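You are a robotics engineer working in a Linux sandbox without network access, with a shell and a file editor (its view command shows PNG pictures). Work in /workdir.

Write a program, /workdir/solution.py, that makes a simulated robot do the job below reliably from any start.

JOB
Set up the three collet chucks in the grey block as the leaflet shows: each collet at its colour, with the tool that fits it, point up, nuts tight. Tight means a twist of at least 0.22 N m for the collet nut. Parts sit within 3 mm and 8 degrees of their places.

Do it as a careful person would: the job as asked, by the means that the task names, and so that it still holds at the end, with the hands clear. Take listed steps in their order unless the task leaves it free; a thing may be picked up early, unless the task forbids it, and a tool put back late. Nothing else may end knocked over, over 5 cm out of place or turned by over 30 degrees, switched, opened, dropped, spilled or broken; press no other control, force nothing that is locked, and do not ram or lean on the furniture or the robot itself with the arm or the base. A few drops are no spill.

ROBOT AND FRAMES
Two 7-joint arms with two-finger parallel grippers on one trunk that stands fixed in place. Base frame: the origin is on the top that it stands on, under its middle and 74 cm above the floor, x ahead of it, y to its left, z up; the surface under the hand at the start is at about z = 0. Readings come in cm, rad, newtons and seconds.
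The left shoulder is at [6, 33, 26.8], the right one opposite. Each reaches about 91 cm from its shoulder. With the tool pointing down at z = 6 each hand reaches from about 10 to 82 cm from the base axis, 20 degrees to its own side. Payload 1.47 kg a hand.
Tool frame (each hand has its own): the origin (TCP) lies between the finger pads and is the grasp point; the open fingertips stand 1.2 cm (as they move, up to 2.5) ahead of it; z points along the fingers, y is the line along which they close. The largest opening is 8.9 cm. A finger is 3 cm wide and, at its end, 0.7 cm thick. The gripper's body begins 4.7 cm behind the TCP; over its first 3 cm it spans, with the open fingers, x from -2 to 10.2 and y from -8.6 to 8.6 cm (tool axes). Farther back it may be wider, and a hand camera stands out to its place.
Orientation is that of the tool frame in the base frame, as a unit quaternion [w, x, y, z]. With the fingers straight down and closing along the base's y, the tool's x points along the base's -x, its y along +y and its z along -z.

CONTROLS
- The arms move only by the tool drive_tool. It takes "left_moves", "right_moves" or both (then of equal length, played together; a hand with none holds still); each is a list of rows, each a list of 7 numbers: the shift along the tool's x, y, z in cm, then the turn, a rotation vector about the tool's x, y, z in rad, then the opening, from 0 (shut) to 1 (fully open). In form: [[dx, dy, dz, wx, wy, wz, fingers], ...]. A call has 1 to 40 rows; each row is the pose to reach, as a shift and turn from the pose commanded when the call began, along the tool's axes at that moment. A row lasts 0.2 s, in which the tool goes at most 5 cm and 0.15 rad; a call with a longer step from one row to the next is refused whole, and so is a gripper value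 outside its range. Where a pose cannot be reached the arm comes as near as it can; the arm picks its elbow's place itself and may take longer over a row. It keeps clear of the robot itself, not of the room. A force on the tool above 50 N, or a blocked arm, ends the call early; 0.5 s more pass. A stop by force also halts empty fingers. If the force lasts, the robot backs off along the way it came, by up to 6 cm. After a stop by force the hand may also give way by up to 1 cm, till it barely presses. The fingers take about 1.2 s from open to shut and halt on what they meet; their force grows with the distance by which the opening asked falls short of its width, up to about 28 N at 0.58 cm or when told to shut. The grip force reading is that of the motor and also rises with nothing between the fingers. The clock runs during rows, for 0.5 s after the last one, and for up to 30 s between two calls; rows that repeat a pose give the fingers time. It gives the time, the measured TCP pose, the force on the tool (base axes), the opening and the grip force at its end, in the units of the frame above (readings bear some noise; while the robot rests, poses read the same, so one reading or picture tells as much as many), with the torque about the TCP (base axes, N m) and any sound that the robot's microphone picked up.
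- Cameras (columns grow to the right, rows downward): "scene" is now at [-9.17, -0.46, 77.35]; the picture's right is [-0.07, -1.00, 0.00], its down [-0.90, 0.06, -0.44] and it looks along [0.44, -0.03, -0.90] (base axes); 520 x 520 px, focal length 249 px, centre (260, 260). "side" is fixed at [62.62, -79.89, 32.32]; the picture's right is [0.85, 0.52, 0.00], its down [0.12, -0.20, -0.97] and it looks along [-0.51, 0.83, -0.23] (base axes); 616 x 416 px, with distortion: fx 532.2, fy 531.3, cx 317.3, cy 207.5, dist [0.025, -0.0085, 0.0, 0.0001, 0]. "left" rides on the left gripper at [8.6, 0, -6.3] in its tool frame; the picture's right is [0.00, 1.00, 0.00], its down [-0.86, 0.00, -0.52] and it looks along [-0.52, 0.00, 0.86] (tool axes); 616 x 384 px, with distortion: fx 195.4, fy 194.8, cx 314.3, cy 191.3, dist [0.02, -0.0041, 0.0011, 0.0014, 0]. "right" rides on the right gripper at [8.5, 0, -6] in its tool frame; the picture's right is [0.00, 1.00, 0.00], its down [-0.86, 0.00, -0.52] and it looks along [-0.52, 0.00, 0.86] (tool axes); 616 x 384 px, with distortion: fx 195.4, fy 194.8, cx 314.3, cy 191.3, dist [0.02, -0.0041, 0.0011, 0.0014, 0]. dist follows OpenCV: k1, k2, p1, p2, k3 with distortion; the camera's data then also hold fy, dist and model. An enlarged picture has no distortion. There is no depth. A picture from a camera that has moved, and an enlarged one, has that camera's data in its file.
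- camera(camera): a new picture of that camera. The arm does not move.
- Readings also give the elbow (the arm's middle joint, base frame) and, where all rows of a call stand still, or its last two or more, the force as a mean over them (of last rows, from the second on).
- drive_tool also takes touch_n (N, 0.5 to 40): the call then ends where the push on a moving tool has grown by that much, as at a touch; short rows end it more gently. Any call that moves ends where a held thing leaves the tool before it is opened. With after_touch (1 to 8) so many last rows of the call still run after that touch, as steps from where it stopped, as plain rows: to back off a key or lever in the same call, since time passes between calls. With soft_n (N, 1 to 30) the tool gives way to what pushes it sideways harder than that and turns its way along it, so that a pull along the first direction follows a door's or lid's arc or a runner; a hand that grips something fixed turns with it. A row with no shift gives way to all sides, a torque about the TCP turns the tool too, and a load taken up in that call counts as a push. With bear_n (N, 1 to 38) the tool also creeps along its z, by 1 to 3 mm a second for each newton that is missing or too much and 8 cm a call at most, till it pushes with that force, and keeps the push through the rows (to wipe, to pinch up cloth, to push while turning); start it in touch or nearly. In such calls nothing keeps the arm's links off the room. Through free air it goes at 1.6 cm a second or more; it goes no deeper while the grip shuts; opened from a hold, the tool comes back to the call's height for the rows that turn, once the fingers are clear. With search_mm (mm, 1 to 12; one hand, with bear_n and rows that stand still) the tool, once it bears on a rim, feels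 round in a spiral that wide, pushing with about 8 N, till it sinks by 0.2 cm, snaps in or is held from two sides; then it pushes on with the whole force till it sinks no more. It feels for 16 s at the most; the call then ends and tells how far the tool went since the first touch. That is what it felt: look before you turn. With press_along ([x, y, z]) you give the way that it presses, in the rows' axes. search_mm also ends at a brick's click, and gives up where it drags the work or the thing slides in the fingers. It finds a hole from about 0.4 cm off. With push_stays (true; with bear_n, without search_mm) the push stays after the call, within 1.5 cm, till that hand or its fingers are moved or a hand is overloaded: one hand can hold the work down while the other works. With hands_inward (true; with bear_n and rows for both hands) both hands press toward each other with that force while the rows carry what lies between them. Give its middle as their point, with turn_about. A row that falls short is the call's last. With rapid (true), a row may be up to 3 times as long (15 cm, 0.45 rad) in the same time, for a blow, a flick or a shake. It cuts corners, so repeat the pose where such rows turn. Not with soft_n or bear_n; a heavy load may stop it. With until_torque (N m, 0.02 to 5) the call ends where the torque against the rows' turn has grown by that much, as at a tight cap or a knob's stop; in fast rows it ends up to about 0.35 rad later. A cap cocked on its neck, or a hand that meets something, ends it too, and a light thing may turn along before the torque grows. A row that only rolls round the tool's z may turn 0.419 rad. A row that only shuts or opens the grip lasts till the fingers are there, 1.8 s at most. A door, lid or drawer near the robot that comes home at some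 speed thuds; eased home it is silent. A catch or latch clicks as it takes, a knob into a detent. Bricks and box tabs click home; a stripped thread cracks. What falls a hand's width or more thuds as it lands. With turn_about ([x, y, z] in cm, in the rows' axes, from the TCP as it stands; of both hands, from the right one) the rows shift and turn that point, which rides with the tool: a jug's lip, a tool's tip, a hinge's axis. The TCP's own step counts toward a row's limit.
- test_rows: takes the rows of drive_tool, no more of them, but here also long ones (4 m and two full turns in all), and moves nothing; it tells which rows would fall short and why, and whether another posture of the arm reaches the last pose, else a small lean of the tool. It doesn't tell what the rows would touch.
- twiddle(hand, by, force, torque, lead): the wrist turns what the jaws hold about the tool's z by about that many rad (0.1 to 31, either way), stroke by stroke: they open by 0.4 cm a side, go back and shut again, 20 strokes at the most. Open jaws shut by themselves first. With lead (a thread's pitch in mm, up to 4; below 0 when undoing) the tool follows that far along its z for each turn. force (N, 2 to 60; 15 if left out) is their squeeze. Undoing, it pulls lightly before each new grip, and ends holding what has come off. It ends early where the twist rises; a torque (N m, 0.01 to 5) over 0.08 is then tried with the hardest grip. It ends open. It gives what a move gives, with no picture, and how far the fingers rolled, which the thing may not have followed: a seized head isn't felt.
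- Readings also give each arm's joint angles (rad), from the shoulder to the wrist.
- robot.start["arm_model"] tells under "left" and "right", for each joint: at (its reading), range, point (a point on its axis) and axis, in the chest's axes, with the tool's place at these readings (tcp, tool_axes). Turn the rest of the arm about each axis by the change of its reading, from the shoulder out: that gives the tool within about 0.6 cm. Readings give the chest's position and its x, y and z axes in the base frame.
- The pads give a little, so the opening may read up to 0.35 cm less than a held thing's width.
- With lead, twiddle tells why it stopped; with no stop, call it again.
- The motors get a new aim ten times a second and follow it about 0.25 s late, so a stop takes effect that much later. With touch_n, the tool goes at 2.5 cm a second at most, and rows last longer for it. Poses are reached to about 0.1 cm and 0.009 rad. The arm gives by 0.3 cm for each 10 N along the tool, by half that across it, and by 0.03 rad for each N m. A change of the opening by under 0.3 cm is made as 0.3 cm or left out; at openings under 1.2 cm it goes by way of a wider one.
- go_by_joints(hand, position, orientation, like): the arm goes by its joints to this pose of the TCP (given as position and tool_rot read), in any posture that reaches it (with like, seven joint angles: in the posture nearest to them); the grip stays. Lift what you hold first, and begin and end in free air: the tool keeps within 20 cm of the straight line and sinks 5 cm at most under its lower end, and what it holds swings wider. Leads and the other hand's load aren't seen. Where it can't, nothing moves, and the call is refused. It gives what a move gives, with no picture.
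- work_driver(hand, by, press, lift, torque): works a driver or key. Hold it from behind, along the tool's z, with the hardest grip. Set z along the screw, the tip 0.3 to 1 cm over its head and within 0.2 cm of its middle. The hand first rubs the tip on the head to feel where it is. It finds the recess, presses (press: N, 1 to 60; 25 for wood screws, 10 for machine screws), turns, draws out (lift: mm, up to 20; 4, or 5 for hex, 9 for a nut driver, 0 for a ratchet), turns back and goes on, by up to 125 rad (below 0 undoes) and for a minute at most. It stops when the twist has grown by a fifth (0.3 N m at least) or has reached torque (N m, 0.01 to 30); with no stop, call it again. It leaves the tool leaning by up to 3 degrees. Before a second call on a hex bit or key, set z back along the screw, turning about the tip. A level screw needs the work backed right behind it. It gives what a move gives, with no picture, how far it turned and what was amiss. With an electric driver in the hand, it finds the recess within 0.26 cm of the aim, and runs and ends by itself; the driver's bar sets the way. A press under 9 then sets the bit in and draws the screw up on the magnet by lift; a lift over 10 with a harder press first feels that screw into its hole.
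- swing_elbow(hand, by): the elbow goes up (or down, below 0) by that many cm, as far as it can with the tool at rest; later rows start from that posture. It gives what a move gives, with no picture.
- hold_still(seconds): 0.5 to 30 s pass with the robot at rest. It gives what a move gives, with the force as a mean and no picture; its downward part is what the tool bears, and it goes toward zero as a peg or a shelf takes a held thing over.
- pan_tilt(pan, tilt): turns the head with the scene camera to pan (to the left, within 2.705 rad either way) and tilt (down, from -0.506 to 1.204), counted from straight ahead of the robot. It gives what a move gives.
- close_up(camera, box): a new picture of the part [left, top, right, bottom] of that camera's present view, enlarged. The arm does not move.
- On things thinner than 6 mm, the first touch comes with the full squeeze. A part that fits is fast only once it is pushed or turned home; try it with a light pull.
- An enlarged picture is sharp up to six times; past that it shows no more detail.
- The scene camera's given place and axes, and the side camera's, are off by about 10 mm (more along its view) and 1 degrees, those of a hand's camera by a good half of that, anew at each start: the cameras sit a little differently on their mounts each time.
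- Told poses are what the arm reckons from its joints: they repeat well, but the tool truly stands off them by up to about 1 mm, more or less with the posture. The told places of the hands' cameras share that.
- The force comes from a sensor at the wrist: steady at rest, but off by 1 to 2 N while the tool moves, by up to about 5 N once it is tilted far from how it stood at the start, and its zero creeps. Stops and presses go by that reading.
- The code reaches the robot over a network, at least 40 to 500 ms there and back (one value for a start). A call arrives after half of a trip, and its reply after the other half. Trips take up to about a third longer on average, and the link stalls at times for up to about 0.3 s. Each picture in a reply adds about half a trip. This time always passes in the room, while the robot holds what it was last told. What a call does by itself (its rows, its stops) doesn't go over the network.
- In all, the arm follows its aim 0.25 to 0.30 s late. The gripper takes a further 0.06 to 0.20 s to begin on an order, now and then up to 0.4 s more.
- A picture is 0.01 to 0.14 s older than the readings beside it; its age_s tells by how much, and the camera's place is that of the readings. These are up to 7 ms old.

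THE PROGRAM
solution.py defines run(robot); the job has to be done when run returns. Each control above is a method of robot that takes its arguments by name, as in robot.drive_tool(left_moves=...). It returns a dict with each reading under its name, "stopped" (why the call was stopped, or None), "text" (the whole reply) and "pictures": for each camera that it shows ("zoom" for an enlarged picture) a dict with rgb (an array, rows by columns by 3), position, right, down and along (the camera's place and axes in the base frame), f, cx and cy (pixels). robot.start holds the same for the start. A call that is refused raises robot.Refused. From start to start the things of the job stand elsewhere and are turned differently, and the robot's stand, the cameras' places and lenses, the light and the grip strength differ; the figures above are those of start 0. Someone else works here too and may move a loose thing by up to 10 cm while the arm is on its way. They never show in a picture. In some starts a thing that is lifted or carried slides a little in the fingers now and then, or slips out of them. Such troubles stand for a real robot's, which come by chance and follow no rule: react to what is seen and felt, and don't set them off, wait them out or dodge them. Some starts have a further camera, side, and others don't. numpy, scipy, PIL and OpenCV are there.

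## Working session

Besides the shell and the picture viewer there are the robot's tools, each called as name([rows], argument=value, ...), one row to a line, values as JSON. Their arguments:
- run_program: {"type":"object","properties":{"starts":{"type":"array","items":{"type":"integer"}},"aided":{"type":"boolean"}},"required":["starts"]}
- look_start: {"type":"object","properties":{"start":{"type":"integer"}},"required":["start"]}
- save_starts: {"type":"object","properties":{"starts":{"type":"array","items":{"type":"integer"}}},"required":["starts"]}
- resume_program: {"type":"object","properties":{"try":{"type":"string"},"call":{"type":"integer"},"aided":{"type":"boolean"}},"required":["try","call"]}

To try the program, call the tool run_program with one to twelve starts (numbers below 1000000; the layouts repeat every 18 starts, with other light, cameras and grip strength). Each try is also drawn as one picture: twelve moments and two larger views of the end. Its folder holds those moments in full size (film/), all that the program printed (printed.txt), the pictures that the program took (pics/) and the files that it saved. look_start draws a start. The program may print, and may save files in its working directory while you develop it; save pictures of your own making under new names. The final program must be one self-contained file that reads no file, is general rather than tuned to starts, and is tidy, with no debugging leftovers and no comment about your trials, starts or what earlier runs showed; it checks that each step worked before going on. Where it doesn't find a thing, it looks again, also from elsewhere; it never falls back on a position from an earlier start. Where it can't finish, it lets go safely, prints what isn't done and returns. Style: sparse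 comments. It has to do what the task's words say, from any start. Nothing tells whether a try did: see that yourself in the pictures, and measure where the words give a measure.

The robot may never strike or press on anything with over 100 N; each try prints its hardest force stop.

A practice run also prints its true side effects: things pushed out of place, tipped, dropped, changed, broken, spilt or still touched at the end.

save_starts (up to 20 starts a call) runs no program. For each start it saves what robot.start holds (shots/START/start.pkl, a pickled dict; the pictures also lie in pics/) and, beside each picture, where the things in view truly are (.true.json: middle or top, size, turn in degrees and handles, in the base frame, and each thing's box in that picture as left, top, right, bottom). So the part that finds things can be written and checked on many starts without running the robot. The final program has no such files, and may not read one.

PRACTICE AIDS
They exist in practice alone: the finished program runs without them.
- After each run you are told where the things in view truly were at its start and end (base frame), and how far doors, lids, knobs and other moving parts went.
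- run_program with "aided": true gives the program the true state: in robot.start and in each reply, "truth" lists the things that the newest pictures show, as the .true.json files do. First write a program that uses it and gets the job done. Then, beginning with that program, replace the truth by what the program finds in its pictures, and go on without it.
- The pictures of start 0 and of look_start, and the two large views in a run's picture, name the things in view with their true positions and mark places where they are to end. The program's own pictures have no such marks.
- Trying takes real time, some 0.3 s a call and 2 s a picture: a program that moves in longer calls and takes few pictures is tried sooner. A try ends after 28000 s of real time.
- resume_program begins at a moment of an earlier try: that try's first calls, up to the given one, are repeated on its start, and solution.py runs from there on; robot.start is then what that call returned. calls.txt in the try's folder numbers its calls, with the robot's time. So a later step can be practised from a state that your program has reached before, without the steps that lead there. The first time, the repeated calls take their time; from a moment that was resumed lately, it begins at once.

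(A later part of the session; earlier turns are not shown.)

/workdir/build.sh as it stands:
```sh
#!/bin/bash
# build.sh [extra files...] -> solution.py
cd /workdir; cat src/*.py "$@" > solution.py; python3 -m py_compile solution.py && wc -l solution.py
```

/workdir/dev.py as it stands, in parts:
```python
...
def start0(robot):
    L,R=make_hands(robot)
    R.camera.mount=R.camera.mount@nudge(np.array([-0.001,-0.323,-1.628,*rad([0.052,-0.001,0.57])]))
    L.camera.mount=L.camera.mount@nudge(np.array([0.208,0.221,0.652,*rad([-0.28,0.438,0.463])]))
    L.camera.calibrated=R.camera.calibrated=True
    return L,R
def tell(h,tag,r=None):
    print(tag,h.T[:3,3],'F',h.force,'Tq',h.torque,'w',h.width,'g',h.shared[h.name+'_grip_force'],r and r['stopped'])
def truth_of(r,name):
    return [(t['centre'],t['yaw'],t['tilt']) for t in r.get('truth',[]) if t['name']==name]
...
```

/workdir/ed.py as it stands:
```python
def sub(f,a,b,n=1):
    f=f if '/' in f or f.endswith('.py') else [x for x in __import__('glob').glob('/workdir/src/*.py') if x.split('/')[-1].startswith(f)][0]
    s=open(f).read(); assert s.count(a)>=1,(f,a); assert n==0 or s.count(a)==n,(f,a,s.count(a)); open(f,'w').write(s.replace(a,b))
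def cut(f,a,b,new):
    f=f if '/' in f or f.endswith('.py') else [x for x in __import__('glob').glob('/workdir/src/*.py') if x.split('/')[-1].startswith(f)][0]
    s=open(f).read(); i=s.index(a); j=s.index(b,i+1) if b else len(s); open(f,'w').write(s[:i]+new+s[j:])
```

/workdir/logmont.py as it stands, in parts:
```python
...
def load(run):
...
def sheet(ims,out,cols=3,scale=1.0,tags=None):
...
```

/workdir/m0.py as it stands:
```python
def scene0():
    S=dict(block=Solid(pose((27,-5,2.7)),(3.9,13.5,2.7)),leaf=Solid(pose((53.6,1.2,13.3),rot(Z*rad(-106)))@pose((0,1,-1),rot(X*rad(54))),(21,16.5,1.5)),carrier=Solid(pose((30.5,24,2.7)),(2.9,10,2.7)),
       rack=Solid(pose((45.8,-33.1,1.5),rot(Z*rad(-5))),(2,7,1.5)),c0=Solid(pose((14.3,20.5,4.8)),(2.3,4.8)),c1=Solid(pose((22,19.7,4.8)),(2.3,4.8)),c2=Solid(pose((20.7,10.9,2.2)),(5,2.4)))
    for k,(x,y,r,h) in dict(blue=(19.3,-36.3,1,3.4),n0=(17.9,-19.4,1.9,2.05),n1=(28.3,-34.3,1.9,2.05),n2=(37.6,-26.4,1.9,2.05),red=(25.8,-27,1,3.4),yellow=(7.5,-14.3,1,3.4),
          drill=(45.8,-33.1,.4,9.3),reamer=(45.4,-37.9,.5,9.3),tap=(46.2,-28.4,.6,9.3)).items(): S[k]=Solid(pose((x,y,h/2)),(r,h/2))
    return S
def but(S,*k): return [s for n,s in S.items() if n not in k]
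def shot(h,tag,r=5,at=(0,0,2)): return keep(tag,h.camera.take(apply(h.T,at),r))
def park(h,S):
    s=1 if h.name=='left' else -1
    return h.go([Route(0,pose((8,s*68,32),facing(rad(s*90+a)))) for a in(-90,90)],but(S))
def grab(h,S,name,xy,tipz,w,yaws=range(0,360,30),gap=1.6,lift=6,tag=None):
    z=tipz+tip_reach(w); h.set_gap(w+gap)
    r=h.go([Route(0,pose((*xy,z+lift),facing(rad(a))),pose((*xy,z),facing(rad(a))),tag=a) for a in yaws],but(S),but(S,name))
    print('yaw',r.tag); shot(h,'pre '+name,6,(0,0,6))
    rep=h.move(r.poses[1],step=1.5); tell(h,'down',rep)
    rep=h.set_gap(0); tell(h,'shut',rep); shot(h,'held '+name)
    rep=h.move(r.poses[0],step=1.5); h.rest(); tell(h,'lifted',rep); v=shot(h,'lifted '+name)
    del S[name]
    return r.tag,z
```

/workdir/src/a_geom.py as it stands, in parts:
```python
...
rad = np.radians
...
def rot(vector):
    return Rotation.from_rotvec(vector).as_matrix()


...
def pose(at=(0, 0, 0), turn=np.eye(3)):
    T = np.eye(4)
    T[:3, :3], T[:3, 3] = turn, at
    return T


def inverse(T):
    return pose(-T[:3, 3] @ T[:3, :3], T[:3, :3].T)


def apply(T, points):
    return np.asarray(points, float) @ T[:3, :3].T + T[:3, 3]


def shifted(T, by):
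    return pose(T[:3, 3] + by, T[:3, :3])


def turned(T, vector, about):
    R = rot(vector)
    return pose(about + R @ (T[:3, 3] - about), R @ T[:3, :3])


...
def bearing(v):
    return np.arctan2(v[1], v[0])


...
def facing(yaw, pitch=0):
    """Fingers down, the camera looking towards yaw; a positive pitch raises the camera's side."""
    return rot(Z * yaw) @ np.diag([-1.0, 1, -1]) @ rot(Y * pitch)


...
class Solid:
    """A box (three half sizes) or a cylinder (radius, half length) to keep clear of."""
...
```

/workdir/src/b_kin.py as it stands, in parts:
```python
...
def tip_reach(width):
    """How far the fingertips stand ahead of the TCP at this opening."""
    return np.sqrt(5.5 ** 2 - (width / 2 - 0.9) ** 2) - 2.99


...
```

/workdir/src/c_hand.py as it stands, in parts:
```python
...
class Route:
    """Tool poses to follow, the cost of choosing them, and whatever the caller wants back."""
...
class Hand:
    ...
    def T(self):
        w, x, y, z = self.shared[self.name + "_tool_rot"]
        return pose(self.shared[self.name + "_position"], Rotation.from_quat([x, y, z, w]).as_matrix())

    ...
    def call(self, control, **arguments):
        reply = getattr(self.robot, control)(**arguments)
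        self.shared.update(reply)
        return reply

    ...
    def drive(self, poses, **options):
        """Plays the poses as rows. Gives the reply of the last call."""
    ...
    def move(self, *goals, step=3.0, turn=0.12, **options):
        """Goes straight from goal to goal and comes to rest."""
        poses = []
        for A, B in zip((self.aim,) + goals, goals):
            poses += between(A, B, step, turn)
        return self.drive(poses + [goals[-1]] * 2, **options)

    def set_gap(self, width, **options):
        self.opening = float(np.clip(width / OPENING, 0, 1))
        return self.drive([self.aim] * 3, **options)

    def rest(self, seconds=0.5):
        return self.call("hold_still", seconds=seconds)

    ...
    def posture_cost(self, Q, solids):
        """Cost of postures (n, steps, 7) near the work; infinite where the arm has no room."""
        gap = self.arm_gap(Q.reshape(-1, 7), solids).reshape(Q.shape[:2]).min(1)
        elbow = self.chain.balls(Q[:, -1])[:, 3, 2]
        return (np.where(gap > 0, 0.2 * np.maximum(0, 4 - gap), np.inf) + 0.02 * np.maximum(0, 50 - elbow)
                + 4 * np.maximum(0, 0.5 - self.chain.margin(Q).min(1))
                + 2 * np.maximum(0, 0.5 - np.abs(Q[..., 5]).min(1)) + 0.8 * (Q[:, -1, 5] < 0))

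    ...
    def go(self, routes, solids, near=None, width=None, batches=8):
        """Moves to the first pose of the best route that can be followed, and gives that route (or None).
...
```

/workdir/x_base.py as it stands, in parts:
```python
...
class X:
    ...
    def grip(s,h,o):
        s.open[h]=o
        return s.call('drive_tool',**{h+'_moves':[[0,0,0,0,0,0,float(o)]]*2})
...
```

resume_program(try="011_start0", call=22, aided=true)

```text
start 0: the program ran to its end; ended at 60 s after 12 calls; force stops 0; side effects: none; picture: runs/018_start0/film.png
truly, at the start (base frame, cm): collet chuck middle [14.3, 20.5, 4.8], turned -136.0 degrees; red collet middle [25.8, -27.0, 1.7], turned 135.0 degrees; gold drill middle [45.8, -33.1, 4.9], turned -95.0 degrees; collet chuck middle [22.0, 19.7, 4.8], turned 158.0 degrees; blue collet middle [19.3, -36.3, 1.7], turned 56.0 degrees; silver reamer middle [45.4, -37.9, 4.9], turned -95.0 degrees; collet chuck middle [20.7, 10.9, 2.2], turned 33.0 degrees; yellow collet middle [7.5, -14.3, 1.7], turned 96.0 degrees; black tap middle [46.2, -28.4, 4.9], turned -95.0 degrees; collet nut middle [17.9, -19.4, 1.0], turned 176.0 degrees; collet nut middle [37.6, -26.4, 1.0], turned 49.0 degrees; collet nut middle [28.3, -34.3, 1.0], turned -47.0 degrees; collet chuck leaflet middle [53.6, 1.2, 13.3], turned -106.0 degrees; chuck carrier block middle [30.5, 24.0, 2.7], turned -90.0 degrees; drill block middle [45.8, -33.1, 1.5], turned -95.0 degrees
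truly, at the end (base frame, cm): collet chuck middle [14.3, 20.5, 4.8], turned -136.0 degrees; red collet middle [25.8, -27.0, 1.7], turned 135.0 degrees; gold drill middle [45.8, -33.1, 4.9], turned -95.0 degrees; collet chuck middle [41.3, -11.5, 2.2], turned 9.0 degrees; blue collet middle [19.3, -36.3, 1.7], turned 56.0 degrees; silver reamer middle [45.4, -37.9, 4.9], turned -95.0 degrees; collet chuck middle [20.7, 10.9, 2.2], turned 33.0 degrees; yellow collet middle [7.5, -14.3, 1.7], turned 96.0 degrees; black tap middle [46.2, -28.4, 4.9], turned -95.0 degrees; collet nut middle [17.9, -19.4, 1.0], turned 176.0 degrees; collet nut middle [37.6, -26.4, 1.0], turned 49.0 degrees; collet nut middle [28.3, -34.3, 1.0], turned -47.0 degrees; collet chuck leaflet middle [55.9, 0.7, 13.3], turned -102.0 degrees; chuck carrier block middle [30.5, 24.0, 2.7], turned -90.0 degrees
[ 1.918 -0.611 -0.78   2.403  1.682 -0.429 -1.621] [-1.487 -0.436 -0.019  2.197 -0.007  1.382 -1.508] [5.31, -25.4, 55.6]
ok  [ 1.918 -0.611 -0.78   2.403  1.082 -0.029 -1.621] [ 35.833 -10.179  40.48 ] [ 0.196 -0.924 -0.33 ]
[ 1.92  -0.618 -0.785  2.414  1.019 -0.033 -1.569]
ok  [ 1.918 -0.611 -0.78   2.403  0.682  0.271 -1.121] [ 28.521 -12.782  39.956] [-0.083 -0.9   -0.428]
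[ 1.906 -0.604 -0.771  2.4    0.705  0.278 -1.138]
ok  [ 1.918 -0.611 -0.78   2.403  0.182  0.571 -0.821] [ 23.383 -10.809  34.66 ] [-0.196 -0.694 -0.692]
[ 1.895 -0.599 -0.763  2.403  0.22   0.574 -0.852]
ok  [ 1.918 -0.611 -0.78   2.403 -0.418  0.971 -0.421] [25.598 -2.425 26.352] [ 0.027 -0.259 -0.966]
[ 1.859 -0.583 -0.737  2.407 -0.368  0.955 -0.463]
```

```bash
cd /workdir
python3 - <<'EOF'
from ed import *
sub('c_',"+ 0.8 * (Q[:, -1, 5] < 0))","+ 4 * (Q[:, -1, 5] < 0))")
cut('m0.py','def grab',None,'''def grip(R,foot,axis,low,w):
    u=R.T@axis; p=np.arctan2(abs(u[0]),-u[2]); s=1 if u[0]>=0 else -1
    at=np.array([-1.5*s,0,tip_reach(w)])+1.5*np.cos(p)*(1-p/rad(55))*np.array([s*np.cos(p),0,np.sin(p)])
    return pose(foot+axis*low-R@at,R)
def grab(h,S,name,foot,low,w,pitches=(0,15,-15,30,-30),gap=1.6,rise=1):
    h.set_gap(w+gap); routes=[]; foot=np.array(foot,float)
    for a in range(0,360,30):
        for p in pitches:
            G=grip(facing(rad(a),rad(p)),foot,Z,low,w); A=shifted(G,Z*rise)
            routes.append(Route(abs(p)/30,A@pose((0,0,-5)),A,G,tag=(a,p)))
    r=h.go(routes,but(S),but(S,name))
    print('yaw',r.tag,h.q); shot(h,'pre '+name,6,(0,0,6))
    rep=h.move(*r.poses[1:],step=1.5); tell(h,'down',rep)
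    rep=h.set_gap(0); tell(h,'shut',rep); shot(h,'held '+name); held=inverse(h.T)@pose(foot)
    rep=h.move(*r.poses[1::-1],step=1.5); h.rest(); tell(h,'lifted',rep); v=shot(h,'lifted '+name)
    del S[name]
    return held
def hover(h,S,held,foot,yaws,down,name):
    routes=[Route(0,T,shifted(T,-Z*down)) for T in[pose(foot,rot(Z*rad(a)))@inverse(held) for a in yaws]]
    r=h.go(routes,but(S),but(S,name)); h.rest(); tell(h,'hover'); print(h.q)
    return r
def where(h,held): return (h.T@held)[:3,3]
''')
EOF
cat > m1.py <<'EOF'
def run(robot):
    L,R=start0(robot); S=scene0()
    park(R,S)
    held=grab(L,S,'c1',(22,19.7,0),6.9,3.06)
    L.load=np.array([(*apply(held,(0,0,k)),2.4) for k in(1.5,3.5,5.7)])
    r=hover(L,S,held,(27,2.5,7),(90-158,270-158),6,'block'); shot(L,'hover',7,(0,0,7))
    rep=L.move(shifted(r.poses[0],-Z*4),step=1.5); tell(L,'part',rep); shot(L,'part',7,(0,0,4))
    rep=L.move(shifted(r.poses[0],-Z*8),step=.3,touch_n=6); tell(L,'touch',rep); print(rep['text'],where(L,held)); shot(L,'touch',5)
    rep=L.drive([L.aim]*5,bear_n=8,press_along=(L.aim[:3,:3].T@-Z).tolist()); tell(L,'bear',rep); print(where(L,held))
    c=where(L,held)
    for s in(1,-1):
        rep=L.move(turned(L.aim,Z*s*.3,c),turn=.02,until_torque=.2); tell(L,'turn',rep); print(np.degrees(bearing((L.T@held)[:3,0]))+158)
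    rep=L.move(turned(L.aim,Z*.06,c))
    L.set_gap(4.6); rep=L.move(shifted(L.aim,Z*8)); L.load=np.zeros((0,4)); shot(L,'after',7,(0,0,10))
    print(truth_of(robot.camera(camera='left'),'collet chuck'))
    S['c1']=Solid(pose((27,2.5,5.4)),(2.3,5.2))
    park(L,S)
    held=grab(R,S,'red',(25.8,-27,0),2.2,2.0)
    R.load=np.array([(*apply(held,(0,0,1.5)),1.6)])
    r=hover(R,S,held,(27,2.5,11.3),range(0,360,30),3,'c1'); shot(R,'hover',4,(0,0,4))
    rep=R.move(shifted(r.poses[0],-Z*5),step=.3,touch_n=4); tell(R,'touch',rep); print(where(R,held)); shot(R,'touch',4)
    print(truth_of(robot.camera(camera='right'),'red collet'))
EOF
./build.sh dev.py m0.py m1.py
```

```text
1259 solution.py
```

run_program(starts=[0], aided=true)

```text
start 0: the program ran to its end; ended at 89 s after 56 calls; force stops 0; side effects: collet red is still touched; chuck is still touched; picture: runs/019_start0/film.png
truly, at the start (base frame, cm): collet chuck middle [14.3, 20.5, 4.8], turned -136.0 degrees; red collet middle [25.8, -27.0, 1.7], turned 135.0 degrees; gold drill middle [45.8, -33.1, 4.9], turned -95.0 degrees; collet chuck middle [22.0, 19.7, 4.8], turned 158.0 degrees; blue collet middle [19.3, -36.3, 1.7], turned 56.0 degrees; silver reamer middle [45.4, -37.9, 4.9], turned -95.0 degrees; collet chuck middle [20.7, 10.9, 2.2], turned 33.0 degrees; yellow collet middle [7.5, -14.3, 1.7], turned 96.0 degrees; black tap middle [46.2, -28.4, 4.9], turned -95.0 degrees; collet nut middle [17.9, -19.4, 1.0], turned 176.0 degrees; collet nut middle [37.6, -26.4, 1.0], turned 49.0 degrees; collet nut middle [28.3, -34.3, 1.0], turned -47.0 degrees; collet chuck leaflet middle [53.6, 1.2, 13.3], turned -106.0 degrees; chuck carrier block middle [30.5, 24.0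, 2.7], turned -90.0 degrees; drill block middle [45.8, -33.1, 1.5], turned -95.0 degrees
truly, at the end (base frame, cm): collet chuck middle [14.3, 20.5, 4.8], turned -136.0 degrees; red collet middle [27.0, 2.5, 9.7], turned 135.0 degrees; gold drill middle [45.8, -33.1, 4.9], turned -95.0 degrees; collet chuck middle [27.0, 2.5, 5.5], turned -88.0 degrees; blue collet middle [19.3, -36.3, 1.7], turned 56.0 degrees; silver reamer middle [45.4, -37.9, 4.9], turned -95.0 degrees; collet chuck middle [20.7, 10.9, 2.2], turned 33.0 degrees; yellow collet middle [7.5, -14.3, 1.7], turned 96.0 degrees; black tap middle [46.2, -28.4, 4.9], turned -95.0 degrees; collet nut middle [17.9, -19.4, 1.0], turned 176.0 degrees; collet nut middle [37.6, -26.4, 1.0], turned 49.0 degrees; collet nut middle [28.3, -34.3, 1.0], turned -47.0 degrees; chuck carrier block middle [30.5, 24.0, 2.7], turned -90.0 degrees; collet chuck leaflet middle [53.6, 1.2, 13.3], turned -106.0 degrees; drill block middle [45.8, -33.1, 1.5], turned -95.0 degrees
(left hand): the force on the tool changed by as much as was asked; the commanded pose now lies on the row's line, as far along as the tool got
t: 36.5
left_position: [26.96, 2.74, 10.36]
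left_tool_rot: [0.072, 0.823, -0.553, 0.109]
left_ft_force: [0.3, 0.4, -3.2]
left_torque: [-0.05, -0.13, 0.01]
left_width: 3.05
left_grip_force: 27.6
left_joint angles: [0.405, -0.293, 0.62, 2.779, 0.559, 0.396, -0.654]
left_elbow: [0.81, 31.9, 56.12]
right_position: [8.15, -68.0, 32.02]
right_tool_rot: [0.003, 1.0, 0.001, 0.001]
right_ft_force: [0.0, 0.0, -0.1]
right_torque: [0.0, -0.01, 0.01]
right_width: 8.88
right_grip_force: 0.0
right_joint angles: [-1.485, -0.44, -0.021, 2.201, -0.009, 1.375, -1.504]
right_elbow: [5.21, -25.27, 55.49]
left joints allow a turn about the tool's z of: [3.665, -4.189]
chest position: [-0.02, -0.0, 26.8]
chest axes: [[1.0, 0.0, 0.0], [0.0, 1.0, 0.0], [0.0, 0.0, 1.0]]
head pan, tilt: [-0.066, 1.117]
stopped in row 11 (left hand): the force on the tool changed by as much as was asked; the commanded pose now lies on the row's line, as far along as the tool got [27.063  2.521  0.67 ]
bear [26.96  2.73 10.36] F [0.5 2.8 3. ] Tq [ 0.04 -0.08  0.01] w 3.05 g 27.5 None
[27.09   2.516  0.67 ]
turn [26.94  2.73 10.35] F [ 0.4  0.  -3.1] Tq [-0.06 -0.09 -0.01] w 3.08 g 27.9 stopped in row 3 (left hand): the torque grew by the amount asked; the commanded pose is now the measured one
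271.8807163484993
turn [26.96  2.75 10.4 ] F [ 0.1  0.2 -3.3] Tq [ 0.03 -0.04 -0.03] w 3.0 g 28.0 stopped in row 13 (left hand): the torque grew by the amount asked; the commanded pose is now the measured one
260.61603994522517
[([14.3, 20.5, 4.8], -136.0, 0), ([27.0, 2.5, 5.5], -88.0, 1), ([20.7, 10.9, 2.2], 33.0, 79)]
yaw (0, 15) [ 1.166 -0.794 -0.981  2.796 -0.567  1.204 -2.405]
down [ 26.06 -27.02   5.03] F [-0.2  0.  -0.1] Tq [ 0.01 -0.03 -0.01] w 3.65 g 0.0 None
shut [ 26.07 -27.02   5.04] F [-0.3  0.  -0.2] Tq [ 0.02 -0.02 -0.01] w 1.93 g 28.4 None
lifted [ 27.29 -26.99  10.83] F [ 0.1  0.1 -0.7] Tq [-0.02  0.01  0.  ] w 1.93 g 28.3 None
hover [27.31  2.51 16.35] F [-0.1 -0.1 -1. ] Tq [ 0.01 -0.01  0.  ] w 1.93 g 28.0 None
[ 1.85   0.021 -0.927  2.206  0.251  1.098 -2.354]
touch [27.29  2.53 12.96] F [ 0.4 -0.2  0.4] Tq [ 0.07 -0.02 -0.01] w 1.93 g 27.8 stopped in row 14 (right hand): the force on the tool changed by as much as was asked; the commanded pose now lies on the row's line, as far along as the tool got
[27.02  2.55  7.92]
[([27.0, 2.5, 9.7], 135.0, 0)]
```

```bash
cd /workdir; head -8 runs/019_start0/printed.txt | cut -c1-200; python3 logmont.py 019 "range(12)" 3 0.9; tail -3 runs/019_start0/calls.txt
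```

```text
  TEST right 20 [  8. -68.  32.] right hand would fall short: row 17 (row 17: the arm would meet the robot's body; short by 3.6 cm and 3.281 rad; another posture of the arm reaches the last pose)
yaw (0, 15) [ 0.641 -0.627 -0.119  2.782  0.073  1.208 -2.621]
down [22.25 19.71  9.69] F [ 0.   0.1 -0.3] Tq [-0.01  0.02  0.01] w 4.65 g 0.0 None
shut [22.25 19.71  9.69] F [-0.1  0.1 -0.2] Tq [-0.04 -0.01  0.02] w 3.05 g 27.7 None
lifted [23.52 19.71 15.46] F [ 0.   0.1 -4.5] Tq [-0.01 -0.02  0.  ] w 3.05 g 27.7 None
hover [26.82  2.75 16.63] F [ 0.2  0.4 -4.2] Tq [-0.06  0.02 -0.01] w 3.05 g 27.9 None
[ 0.405 -0.499  0.559  2.709  0.529  0.672 -0.639]
part [26.92  2.67 12.65] F [-0.2  0.3 -4.1] Tq [-0.04 -0.03  0.02] w 3.05 g 27.5 None
12 ['pre c1', 'held c1', 'lifted c1', 'hover', 'part', 'touch', 'after', 'pre red', 'held red', 'lifted red', 'hover', 'touch']
54 87.7 s drive_tool
55 88.0 s close_up
56 88.5 s camera
```

View /workdir/v/a.png

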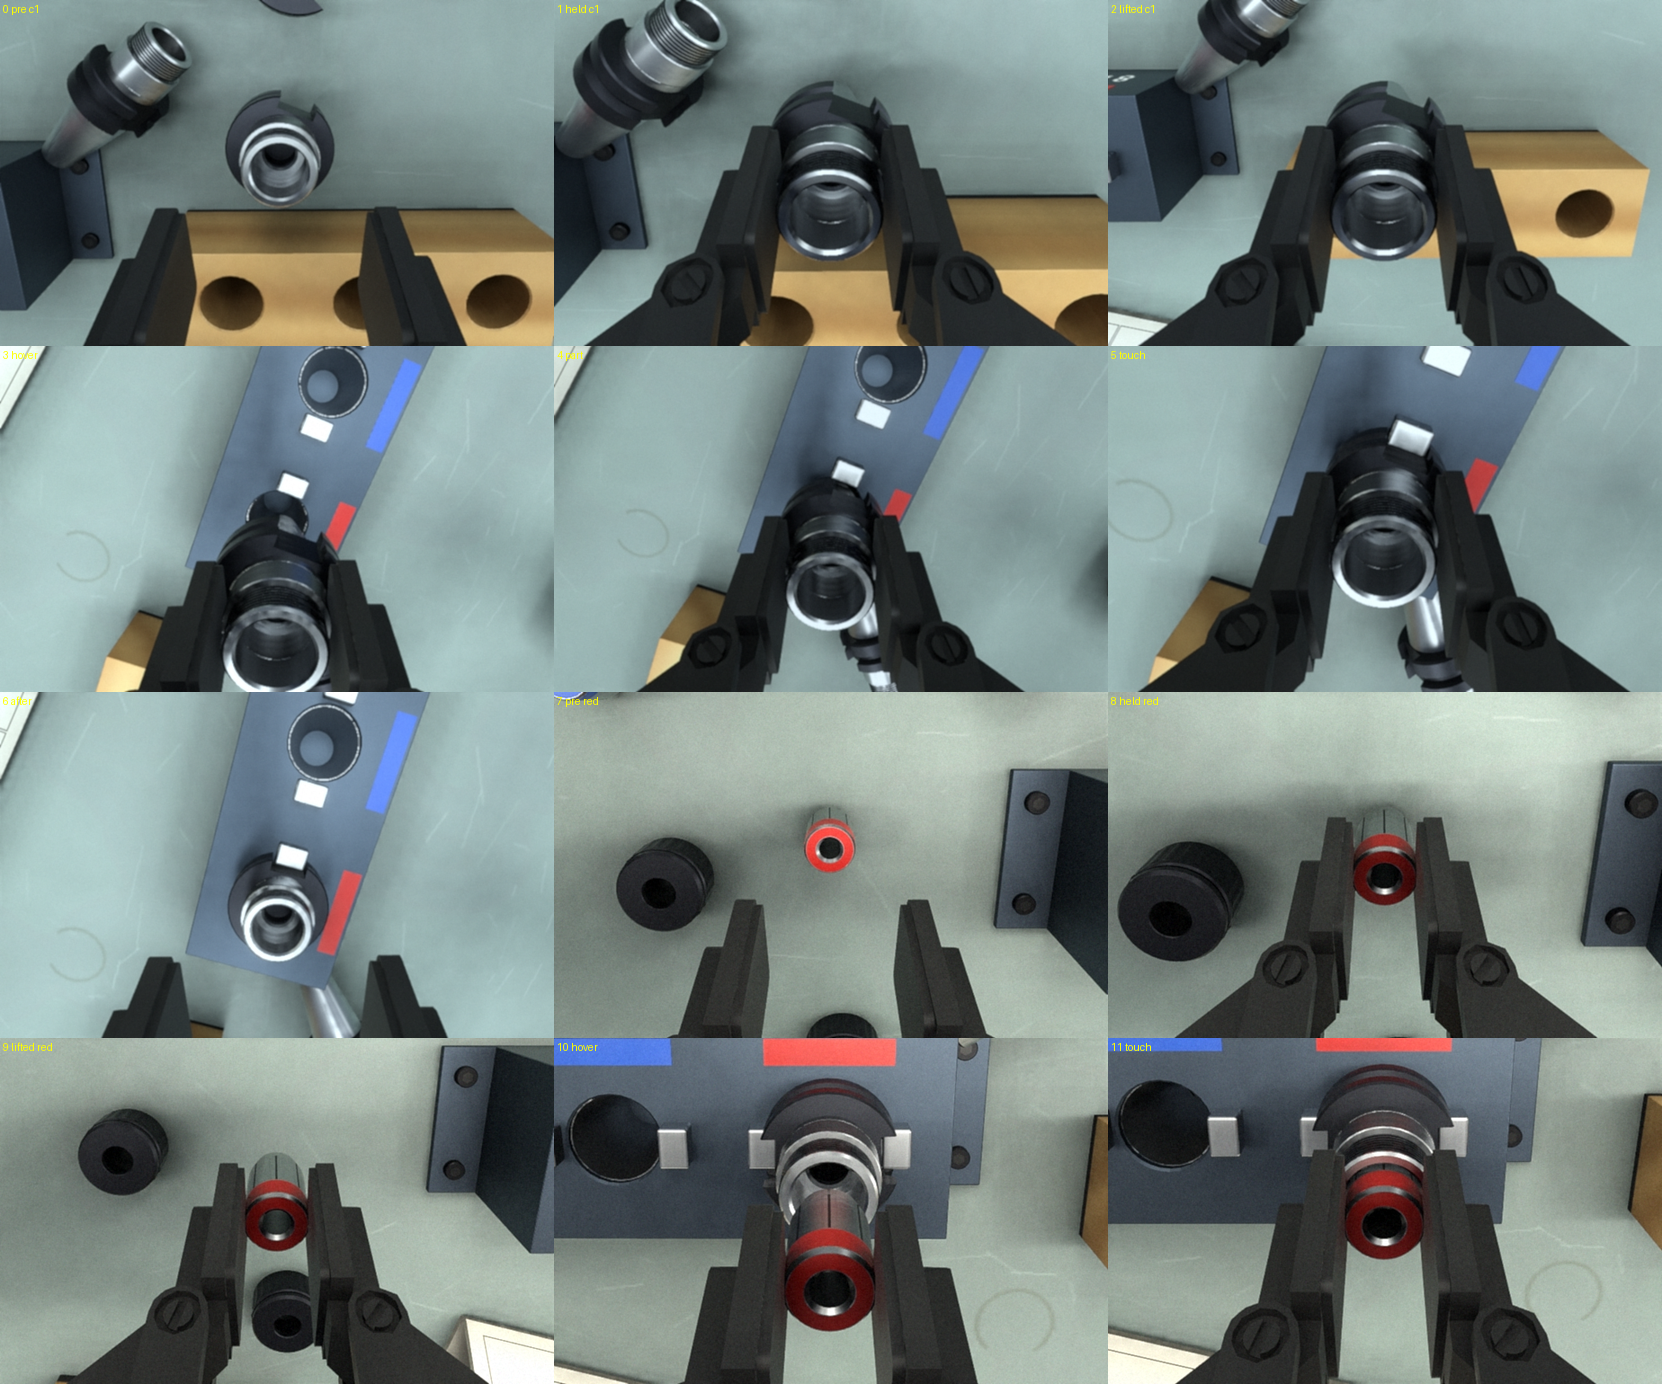

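```bash
cd /workdir; cat > m2.py <<'EOF'
def run(robot):
    L,R=start0(robot); S=scene0(); del S['red']
    S['c1']=Solid(pose((27,2.5,5.4)),(2.3,5.2))
    R.set_gap(3.2); R.move(shifted(R.aim,Z*6)); shot(R,'collet in',4,(0,0,7))
    print(truth_of(robot.camera(camera='right'),'red collet'))
    S['col']=Solid(pose((27,2.5,10)),(1,1.3))
    held=grab(R,S,'drill',(45.8,-33.1,.5),5.5,.8,pitches=(0,),rise=3.5)
    R.load=np.array([(*apply(held,(0,0,k)),.8) for k in(.5,2,3.5,5)])
    r=hover(R,S,held,(27,2.5,12),range(0,360,30),3,'col'); shot(R,'hover',4,(0,0,6))
    rep=R.move(shifted(r.poses[0],-Z*7),step=.3,touch_n=4); tell(R,'touch',rep); print(where(R,held)); shot(R,'touch',4,(0,0,4))
    print(truth_of(robot.camera(camera='right'),'gold drill'))
    rep=R.move(shifted(R.aim,-Z*2),step=.1,touch_n=12); tell(R,'touch',rep); print(where(R,held))
    R.set_gap(2.4); R.move(shifted(R.aim,Z*7)); R.load=np.zeros((0,4)); shot(R,'tool in',6,(0,0,9))
    r=robot.camera(camera='right'); print(truth_of(r,'gold drill'),truth_of(r,'red collet'))
    S['drill']=Solid(pose((27,2.5,13)),(.4,4.5))
    held=grab(R,S,'n1',(28.3,-34.3,0),.3,3.8,pitches=(0,))
    R.load=np.array([(*apply(held,(0,0,1)),2.1)])
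    r=hover(R,S,held,(27,2.5,18.5),range(0,360,30),1,'drill'); shot(R,'hover',4,(0,0,3))
EOF
./build.sh dev.py m0.py m2.py
```

```text
1255 solution.py
```

resume_program(try="019_start0", call=56, aided=true)

```text
start 0: the program ran to its end; ended at 151 s after 43 calls; force stops 0; side effects: chuck nut is still touched; picture: runs/020_start0/film.png
truly, at the start (base frame, cm): collet chuck middle [14.3, 20.5, 4.8], turned -136.0 degrees; red collet middle [25.8, -27.0, 1.7], turned 135.0 degrees; gold drill middle [45.8, -33.1, 4.9], turned -95.0 degrees; collet chuck middle [22.0, 19.7, 4.8], turned 158.0 degrees; blue collet middle [19.3, -36.3, 1.7], turned 56.0 degrees; silver reamer middle [45.4, -37.9, 4.9], turned -95.0 degrees; collet chuck middle [20.7, 10.9, 2.2], turned 33.0 degrees; yellow collet middle [7.5, -14.3, 1.7], turned 96.0 degrees; black tap middle [46.2, -28.4, 4.9], turned -95.0 degrees; collet nut middle [17.9, -19.4, 1.0], turned 176.0 degrees; collet nut middle [37.6, -26.4, 1.0], turned 49.0 degrees; collet nut middle [28.3, -34.3, 1.0], turned -47.0 degrees; collet chuck leaflet middle [53.6, 1.2, 13.3], turned -106.0 degrees; chuck carrier block middle [30.5, 24.0, 2.7], turned -90.0 degrees; drill block middle [45.8, -33.1, 1.5], turned -95.0 degrees
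truly, at the end (base frame, cm): collet chuck middle [14.3, 20.5, 4.8], turned -136.0 degrees; red collet middle [27.0, 2.5, 9.5], turned 135.0 degrees; gold drill middle [27.0, 2.5, 11.0], turned -37.0 degrees; collet chuck middle [27.0, 2.5, 5.4], turned -88.0 degrees; blue collet middle [19.3, -36.3, 1.7], turned 56.0 degrees; silver reamer middle [45.4, -37.9, 4.9], turned -95.0 degrees; collet chuck middle [20.7, 10.9, 2.2], turned 33.0 degrees; yellow collet middle [7.5, -14.3, 1.7], turned 96.0 degrees; black tap middle [46.2, -28.4, 4.9], turned -95.0 degrees; collet nut middle [17.9, -19.4, 1.0], turned 176.0 degrees; collet nut middle [37.6, -26.4, 1.0], turned 49.0 degrees; collet nut middle [27.1, 2.6, 19.6], turned -17.0 degrees; chuck carrier block middle [30.5, 24.0, 2.7], turned -90.0 degrees; collet chuck leaflet middle [53.6, 1.2, 13.3], turned -106.0 degrees; drill block middle [45.8, -33.1, 1.5], turned -95.0 degrees
[([27.0, 2.5, 9.6], 135.0, 0)]
yaw (330, 0) [ 1.253 -0.459 -1.182  2.372 -0.504  1.014 -2.222]
down [ 45.79 -33.12   8.5 ] F [-0.1  0.3  0.1] Tq [-0.05 -0.02  0.  ] w 2.35 g 0.2 None
shut [ 45.8  -33.11   8.5 ] F [0.3 0.2 0.2] Tq [-0.01  0.02  0.  ] w 0.8 g 28.2 None
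lifted [ 45.8  -33.1   16.99] F [ 0.2  0.1 -0.3] Tq [-0.03  0.04 -0.01] w 0.8 g 28.1 None
hover [26.96  2.52 19.99] F [ 0.1  0.  -0.5] Tq [0.02 0.02 0.01] w 0.8 g 27.8 None
[ 1.871 -0.232 -0.796  2.295 -0.19   1.014 -2.473]
touch [27.02  2.52 14.62] F [0.  0.1 0.2] Tq [-0.05 -0.03  0.  ] w 0.8 g 27.6 stopped in row 21 (right hand): the force on the tool changed by as much as was asked; the commanded pose now lies on the row's line, as far along as the tool got
[26.992  2.545  6.62 ]
[([27.0, 2.5, 11.0], -35.0, 0)]
touch [27.05  2.53 14.61] F [ 0.1 -0.2  0.4] Tq [ 0.02 -0.01  0.  ] w 0.8 g 28.1 stopped in row 8 (right hand): the force on the tool changed by as much as was asked; the commanded pose now lies on the row's line, as far along as the tool got
[27.022  2.555  6.61 ]
[([27.0, 2.5, 11.0], -37.0, 0)] [([27.0, 2.5, 9.5], 135.0, 0)]
yaw (0, 0) [ 0.754 -1.054 -1.     2.995 -0.941  1.14  -2.524]
down [ 28.38 -34.25   2.69] F [0.  0.2 0. ] Tq [-0.03  0.01 -0.01] w 5.35 g 0.0 None
shut [ 28.38 -34.25   2.7 ] F [0.1 0.3 0.1] Tq [-0.08  0.01 -0.01] w 3.67 g 28.5 None
lifted [ 28.3 -34.3   8.7] F [ 0.1  0.2 -1.3] Tq [-0.04  0.02  0.  ] w 3.67 g 28.4 None
hover [27.12  2.61 21.24] F [ 0.   0.3 -1.3] Tq [-0.04 -0.01  0.  ] w 3.67 g 28.3 None
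[ 1.983 -0.274 -0.89   2.265 -0.241  1.059 -2.436]
```

```bash
cd /workdir; cat > m3.py <<'EOF'
def run(robot):
    L,R=start0(robot)
    held=pose((0,0,2.69))
    def nut(): return truth_of(robot.camera(camera='right'),'collet nut')
    R.move(shifted(R.aim,(27-R.aim[0,3],2.5-R.aim[1,3],-2.5))); shot(R,'hover',4,(0,0,2))
    rep=R.move(shifted(R.aim,-Z*8),step=.3,touch_n=4); tell(R,'touch',rep); print(where(R,held),nut()); shot(R,'touch',4,(0,0,2))
    for k in range(3):
        rep=R.call('twiddle',hand='right',by=25,force=25,torque=0.35,lead=1.5); R.aim=R.T; print(rep['text'][:500]); tell(R,'tw',rep); print(nut()); shot(R,'tw',4,(0,0,2))
        if k==1: break
EOF
./build.sh dev.py m0.py m3.py
```

```text
1246 solution.py
```

resume_program(try="020_start0", call=99, aided=true)

```text
start 0: the program ran to its end; ended at 253 s after 13 calls; force stops 0; side effects: none; picture: runs/021_start0/film.png
truly, at the start (base frame, cm): collet chuck middle [14.3, 20.5, 4.8], turned -136.0 degrees; red collet middle [25.8, -27.0, 1.7], turned 135.0 degrees; gold drill middle [45.8, -33.1, 4.9], turned -95.0 degrees; collet chuck middle [22.0, 19.7, 4.8], turned 158.0 degrees; blue collet middle [19.3, -36.3, 1.7], turned 56.0 degrees; silver reamer middle [45.4, -37.9, 4.9], turned -95.0 degrees; collet chuck middle [20.7, 10.9, 2.2], turned 33.0 degrees; yellow collet middle [7.5, -14.3, 1.7], turned 96.0 degrees; black tap middle [46.2, -28.4, 4.9], turned -95.0 degrees; collet nut middle [17.9, -19.4, 1.0], turned 176.0 degrees; collet nut middle [37.6, -26.4, 1.0], turned 49.0 degrees; collet nut middle [28.3, -34.3, 1.0], turned -47.0 degrees; collet chuck leaflet middle [53.6, 1.2, 13.3], turned -106.0 degrees; chuck carrier block middle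 [30.5, 24.0, 2.7], turned -90.0 degrees; drill block middle [45.8, -33.1, 1.5], turned -95.0 degrees
truly, at the end (base frame, cm): collet chuck middle [14.3, 20.5, 4.8], turned -136.0 degrees; red collet middle [27.0, 2.5, 9.5], turned 124.0 degrees; gold drill middle [27.0, 2.5, 11.0], turned -49.0 degrees; collet chuck middle [27.0, 2.5, 5.4], turned -92.0 degrees; blue collet middle [19.3, -36.3, 1.7], turned 56.0 degrees; silver reamer middle [45.4, -37.9, 4.9], turned -95.0 degrees; collet chuck middle [20.7, 10.9, 2.2], turned 33.0 degrees; yellow collet middle [7.5, -14.3, 1.7], turned 96.0 degrees; black tap middle [46.2, -28.4, 4.9], turned -95.0 degrees; collet nut middle [17.9, -19.4, 1.0], turned 176.0 degrees; collet nut middle [37.6, -26.4, 1.0], turned 49.0 degrees; collet nut middle [27.0, 2.5, 10.6], turned -21.0 degrees; chuck carrier block middle [30.5, 24.0, 2.7], turned -90.0 degrees; collet chuck leaflet middle [53.6, 1.2, 13.3], turned -106.0 degrees; drill block middle [45.8, -33.1, 1.5], turned -95.0 degrees
touch [27.01  2.48 12.75] F [0.7 1.  0. ] Tq [-0.02  0.01  0.03] w 3.73 g 27.8 stopped in row 22 (right hand): the force on the tool changed by as much as was asked; the commanded pose now lies on the row's line, as far along as the tool got
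[27.011  2.497 10.06 ] [([17.9, -19.4, 1.0], 176.0, 0), ([37.6, -26.4, 1.0], 49.0, 0), ([27.1, 2.5, 11.1], -12.0, 1)]
  STOPPED twiddle the twist at the wrist rose to the torque asked for
t: 238.0
left_position: [7.73, 67.84, 31.97]
left_tool_rot: [0.0, 1.0, 0.002, 0.001]
left_ft_force: [0.4, 0.1, -0.2]
left_mean force: [0.43, 0.04, -0.28]
left_torque: [0.0, 0.04, 0.01]
left_width: 4.55
left_grip_force: 0.0
left_joint angles: [-0.73, -0.564, -0.602, 2.19, -0.309, 1.438, -1.211]
left_elbow: [-4.9, 27.22, 53.91]
right_position: [27.01, 2.53, 12.34]
right_tool_rot: [-0.004, 0.893, 0.45, 0.001]
right_ft_force: [0.1, 0.5, -0.2]
right_mean force: [0.22, 0.38, 0.02]
right_torque: [-0.07
tw [27.01  2.53 12.34] F [ 0.1  0.5 -0.2] Tq [-0.07  0.02  0.  ] w 5.65 g 0.2 the twist at the wrist rose to the torque asked for
[([17.9, -19.4, 1.0], 176.0, 0), ([37.6, -26.4, 1.0], 49.0, 0), ([27.0, 2.5, 10.6], -21.0, 0)]
  STOPPED twiddle the twist at the wrist rose to the torque asked for
t: 252.0
left_position: [7.73, 67.84, 31.97]
left_tool_rot: [0.0, 1.0, 0.002, 0.001]
left_ft_force: [0.4, -0.1, -0.4]
left_mean force: [0.36, 0.01, -0.36]
left_torque: [0.02, 0.05, 0.01]
left_width: 4.55
left_grip_force: 0.0
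left_joint angles: [-0.73, -0.564, -0.602, 2.19, -0.309, 1.438, -1.211]
left_elbow: [-4.9, 27.22, 53.91]
right_position: [27.01, 2.55, 12.31]
right_tool_rot: [-0.003, 0.891, 0.453, 0.002]
right_ft_force: [0.2, 0.4, 0.0]
right_mean force: [0.24, 0.12, 0.11]
right_torque: [-0.
tw [27.01  2.55 12.31] F [0.2 0.4 0. ] Tq [-0.05  0.03  0.  ] w 5.53 g 0.1 the twist at the wrist rose to the torque asked for
[([17.9, -19.4, 1.0], 176.0, 0), ([37.6, -26.4, 1.0], 49.0, 0), ([27.0, 2.5, 10.6], -21.0, 0)]
```

```bash
cd /workdir; python3 - <<'EOF'
from logmont import *
L=load('020')+load('021')
L=[e for e in L if e['tag'] not in('held drill','held n1')]
sheet([e['rgb'] for e in L[:12]],'v/a.png',3,.9,[e['tag'] for e in L])
EOF
cat runs/021_start0/calls.txt | tail -12
```

```text
101 151.7 s camera
102 153.2 s drive_tool
103 153.5 s close_up
104 159.0 s drive_tool
105 159.2 s camera
106 159.7 s close_up
107 238.0 s twiddle
108 238.3 s camera
109 238.7 s close_up
110 252.0 s twiddle
111 252.3 s camera
112 252.7 s close_up
```

View /workdir/v/a.png

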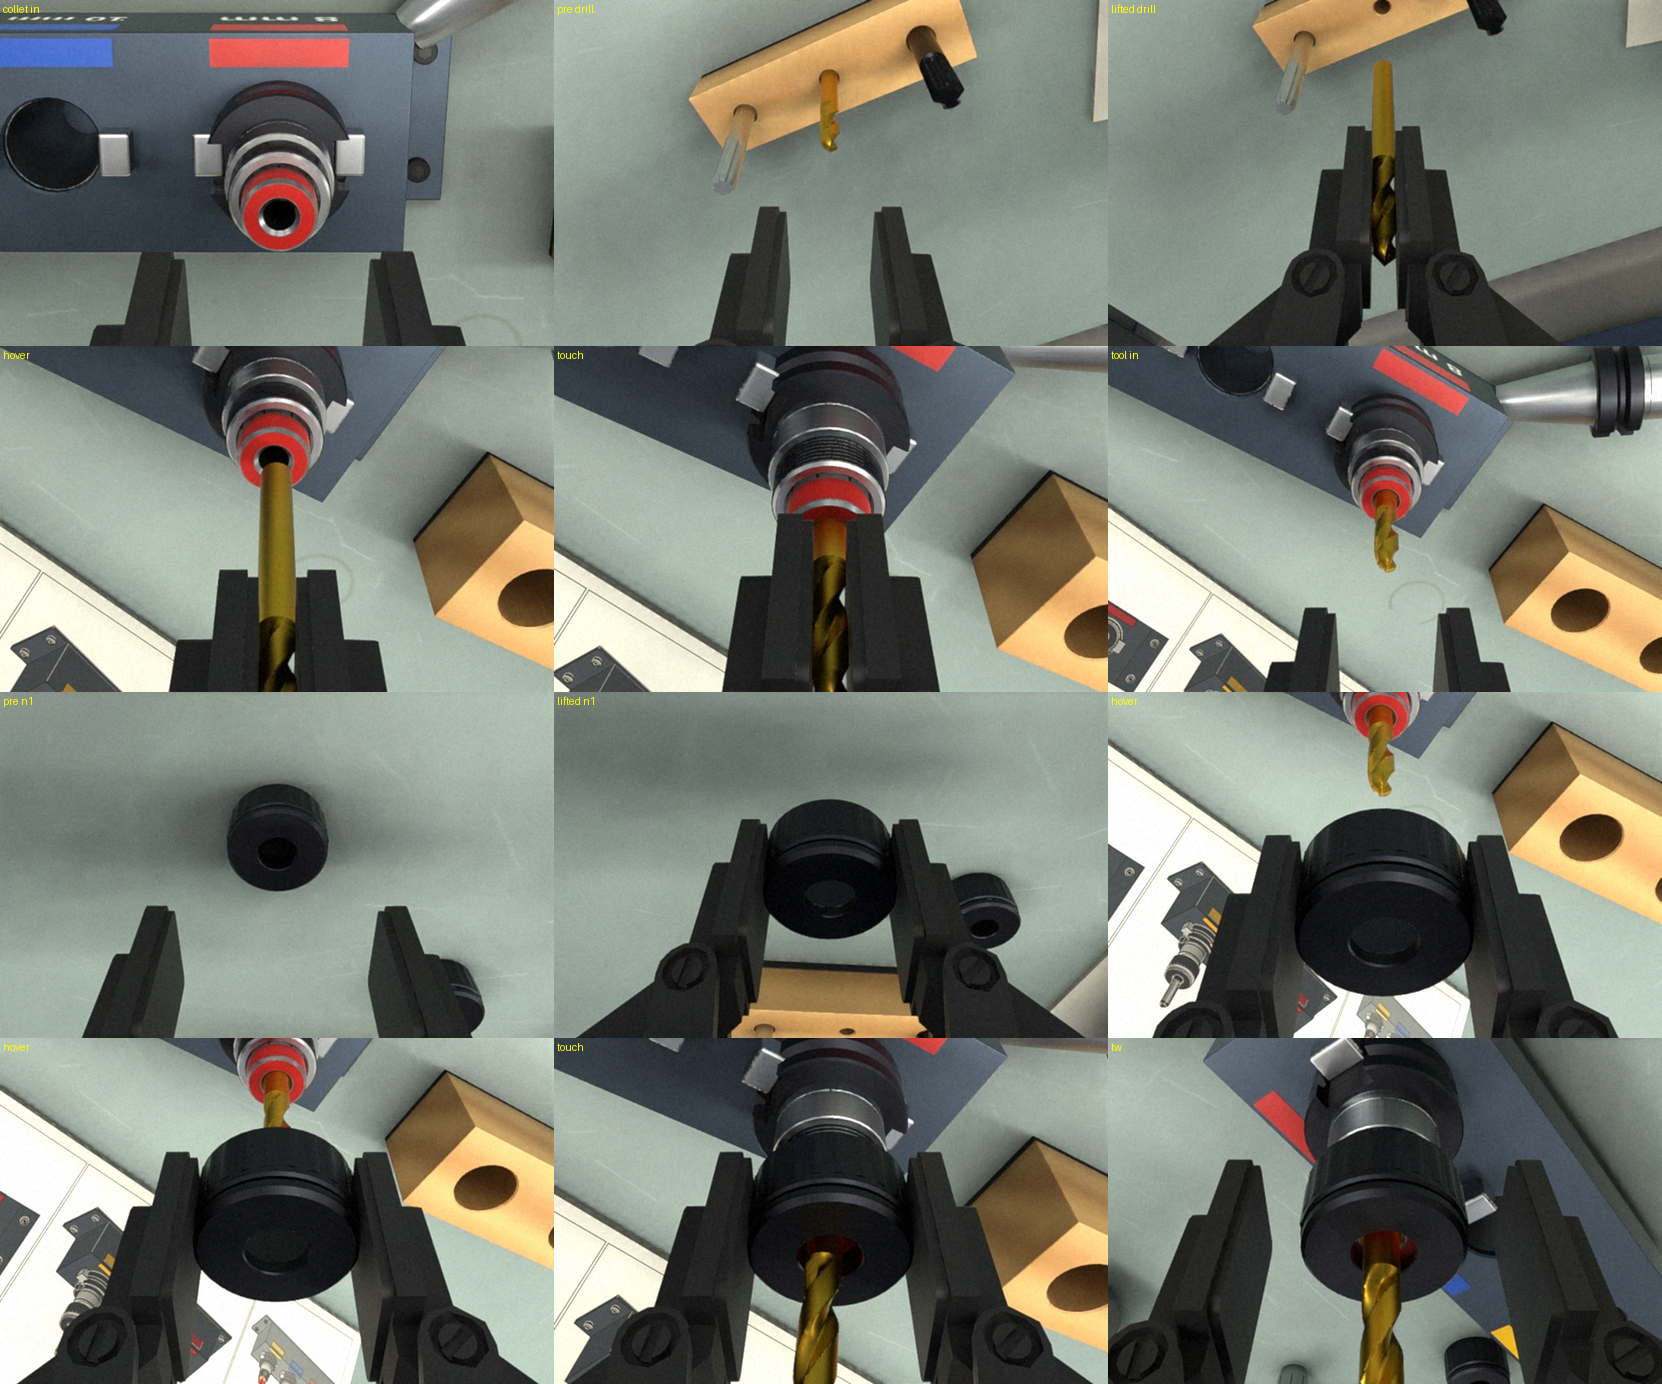

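```bash
cd /workdir
python3 - <<'EOF'
from logmont import *
L=[e for e in load('010') if e['tag']=='fingers']
print([(e['width'],e['f']) for e in L])
g=lambda im:(255*(im/255.)**.55)
sheet([g(e['rgb']) for e in L],'v/a.png',2,1.4)
EOF
```

```text
[(8.88, 336.2), (3.85, 336.2), (2.05, 336.2), (0.88, 336.2)]
```

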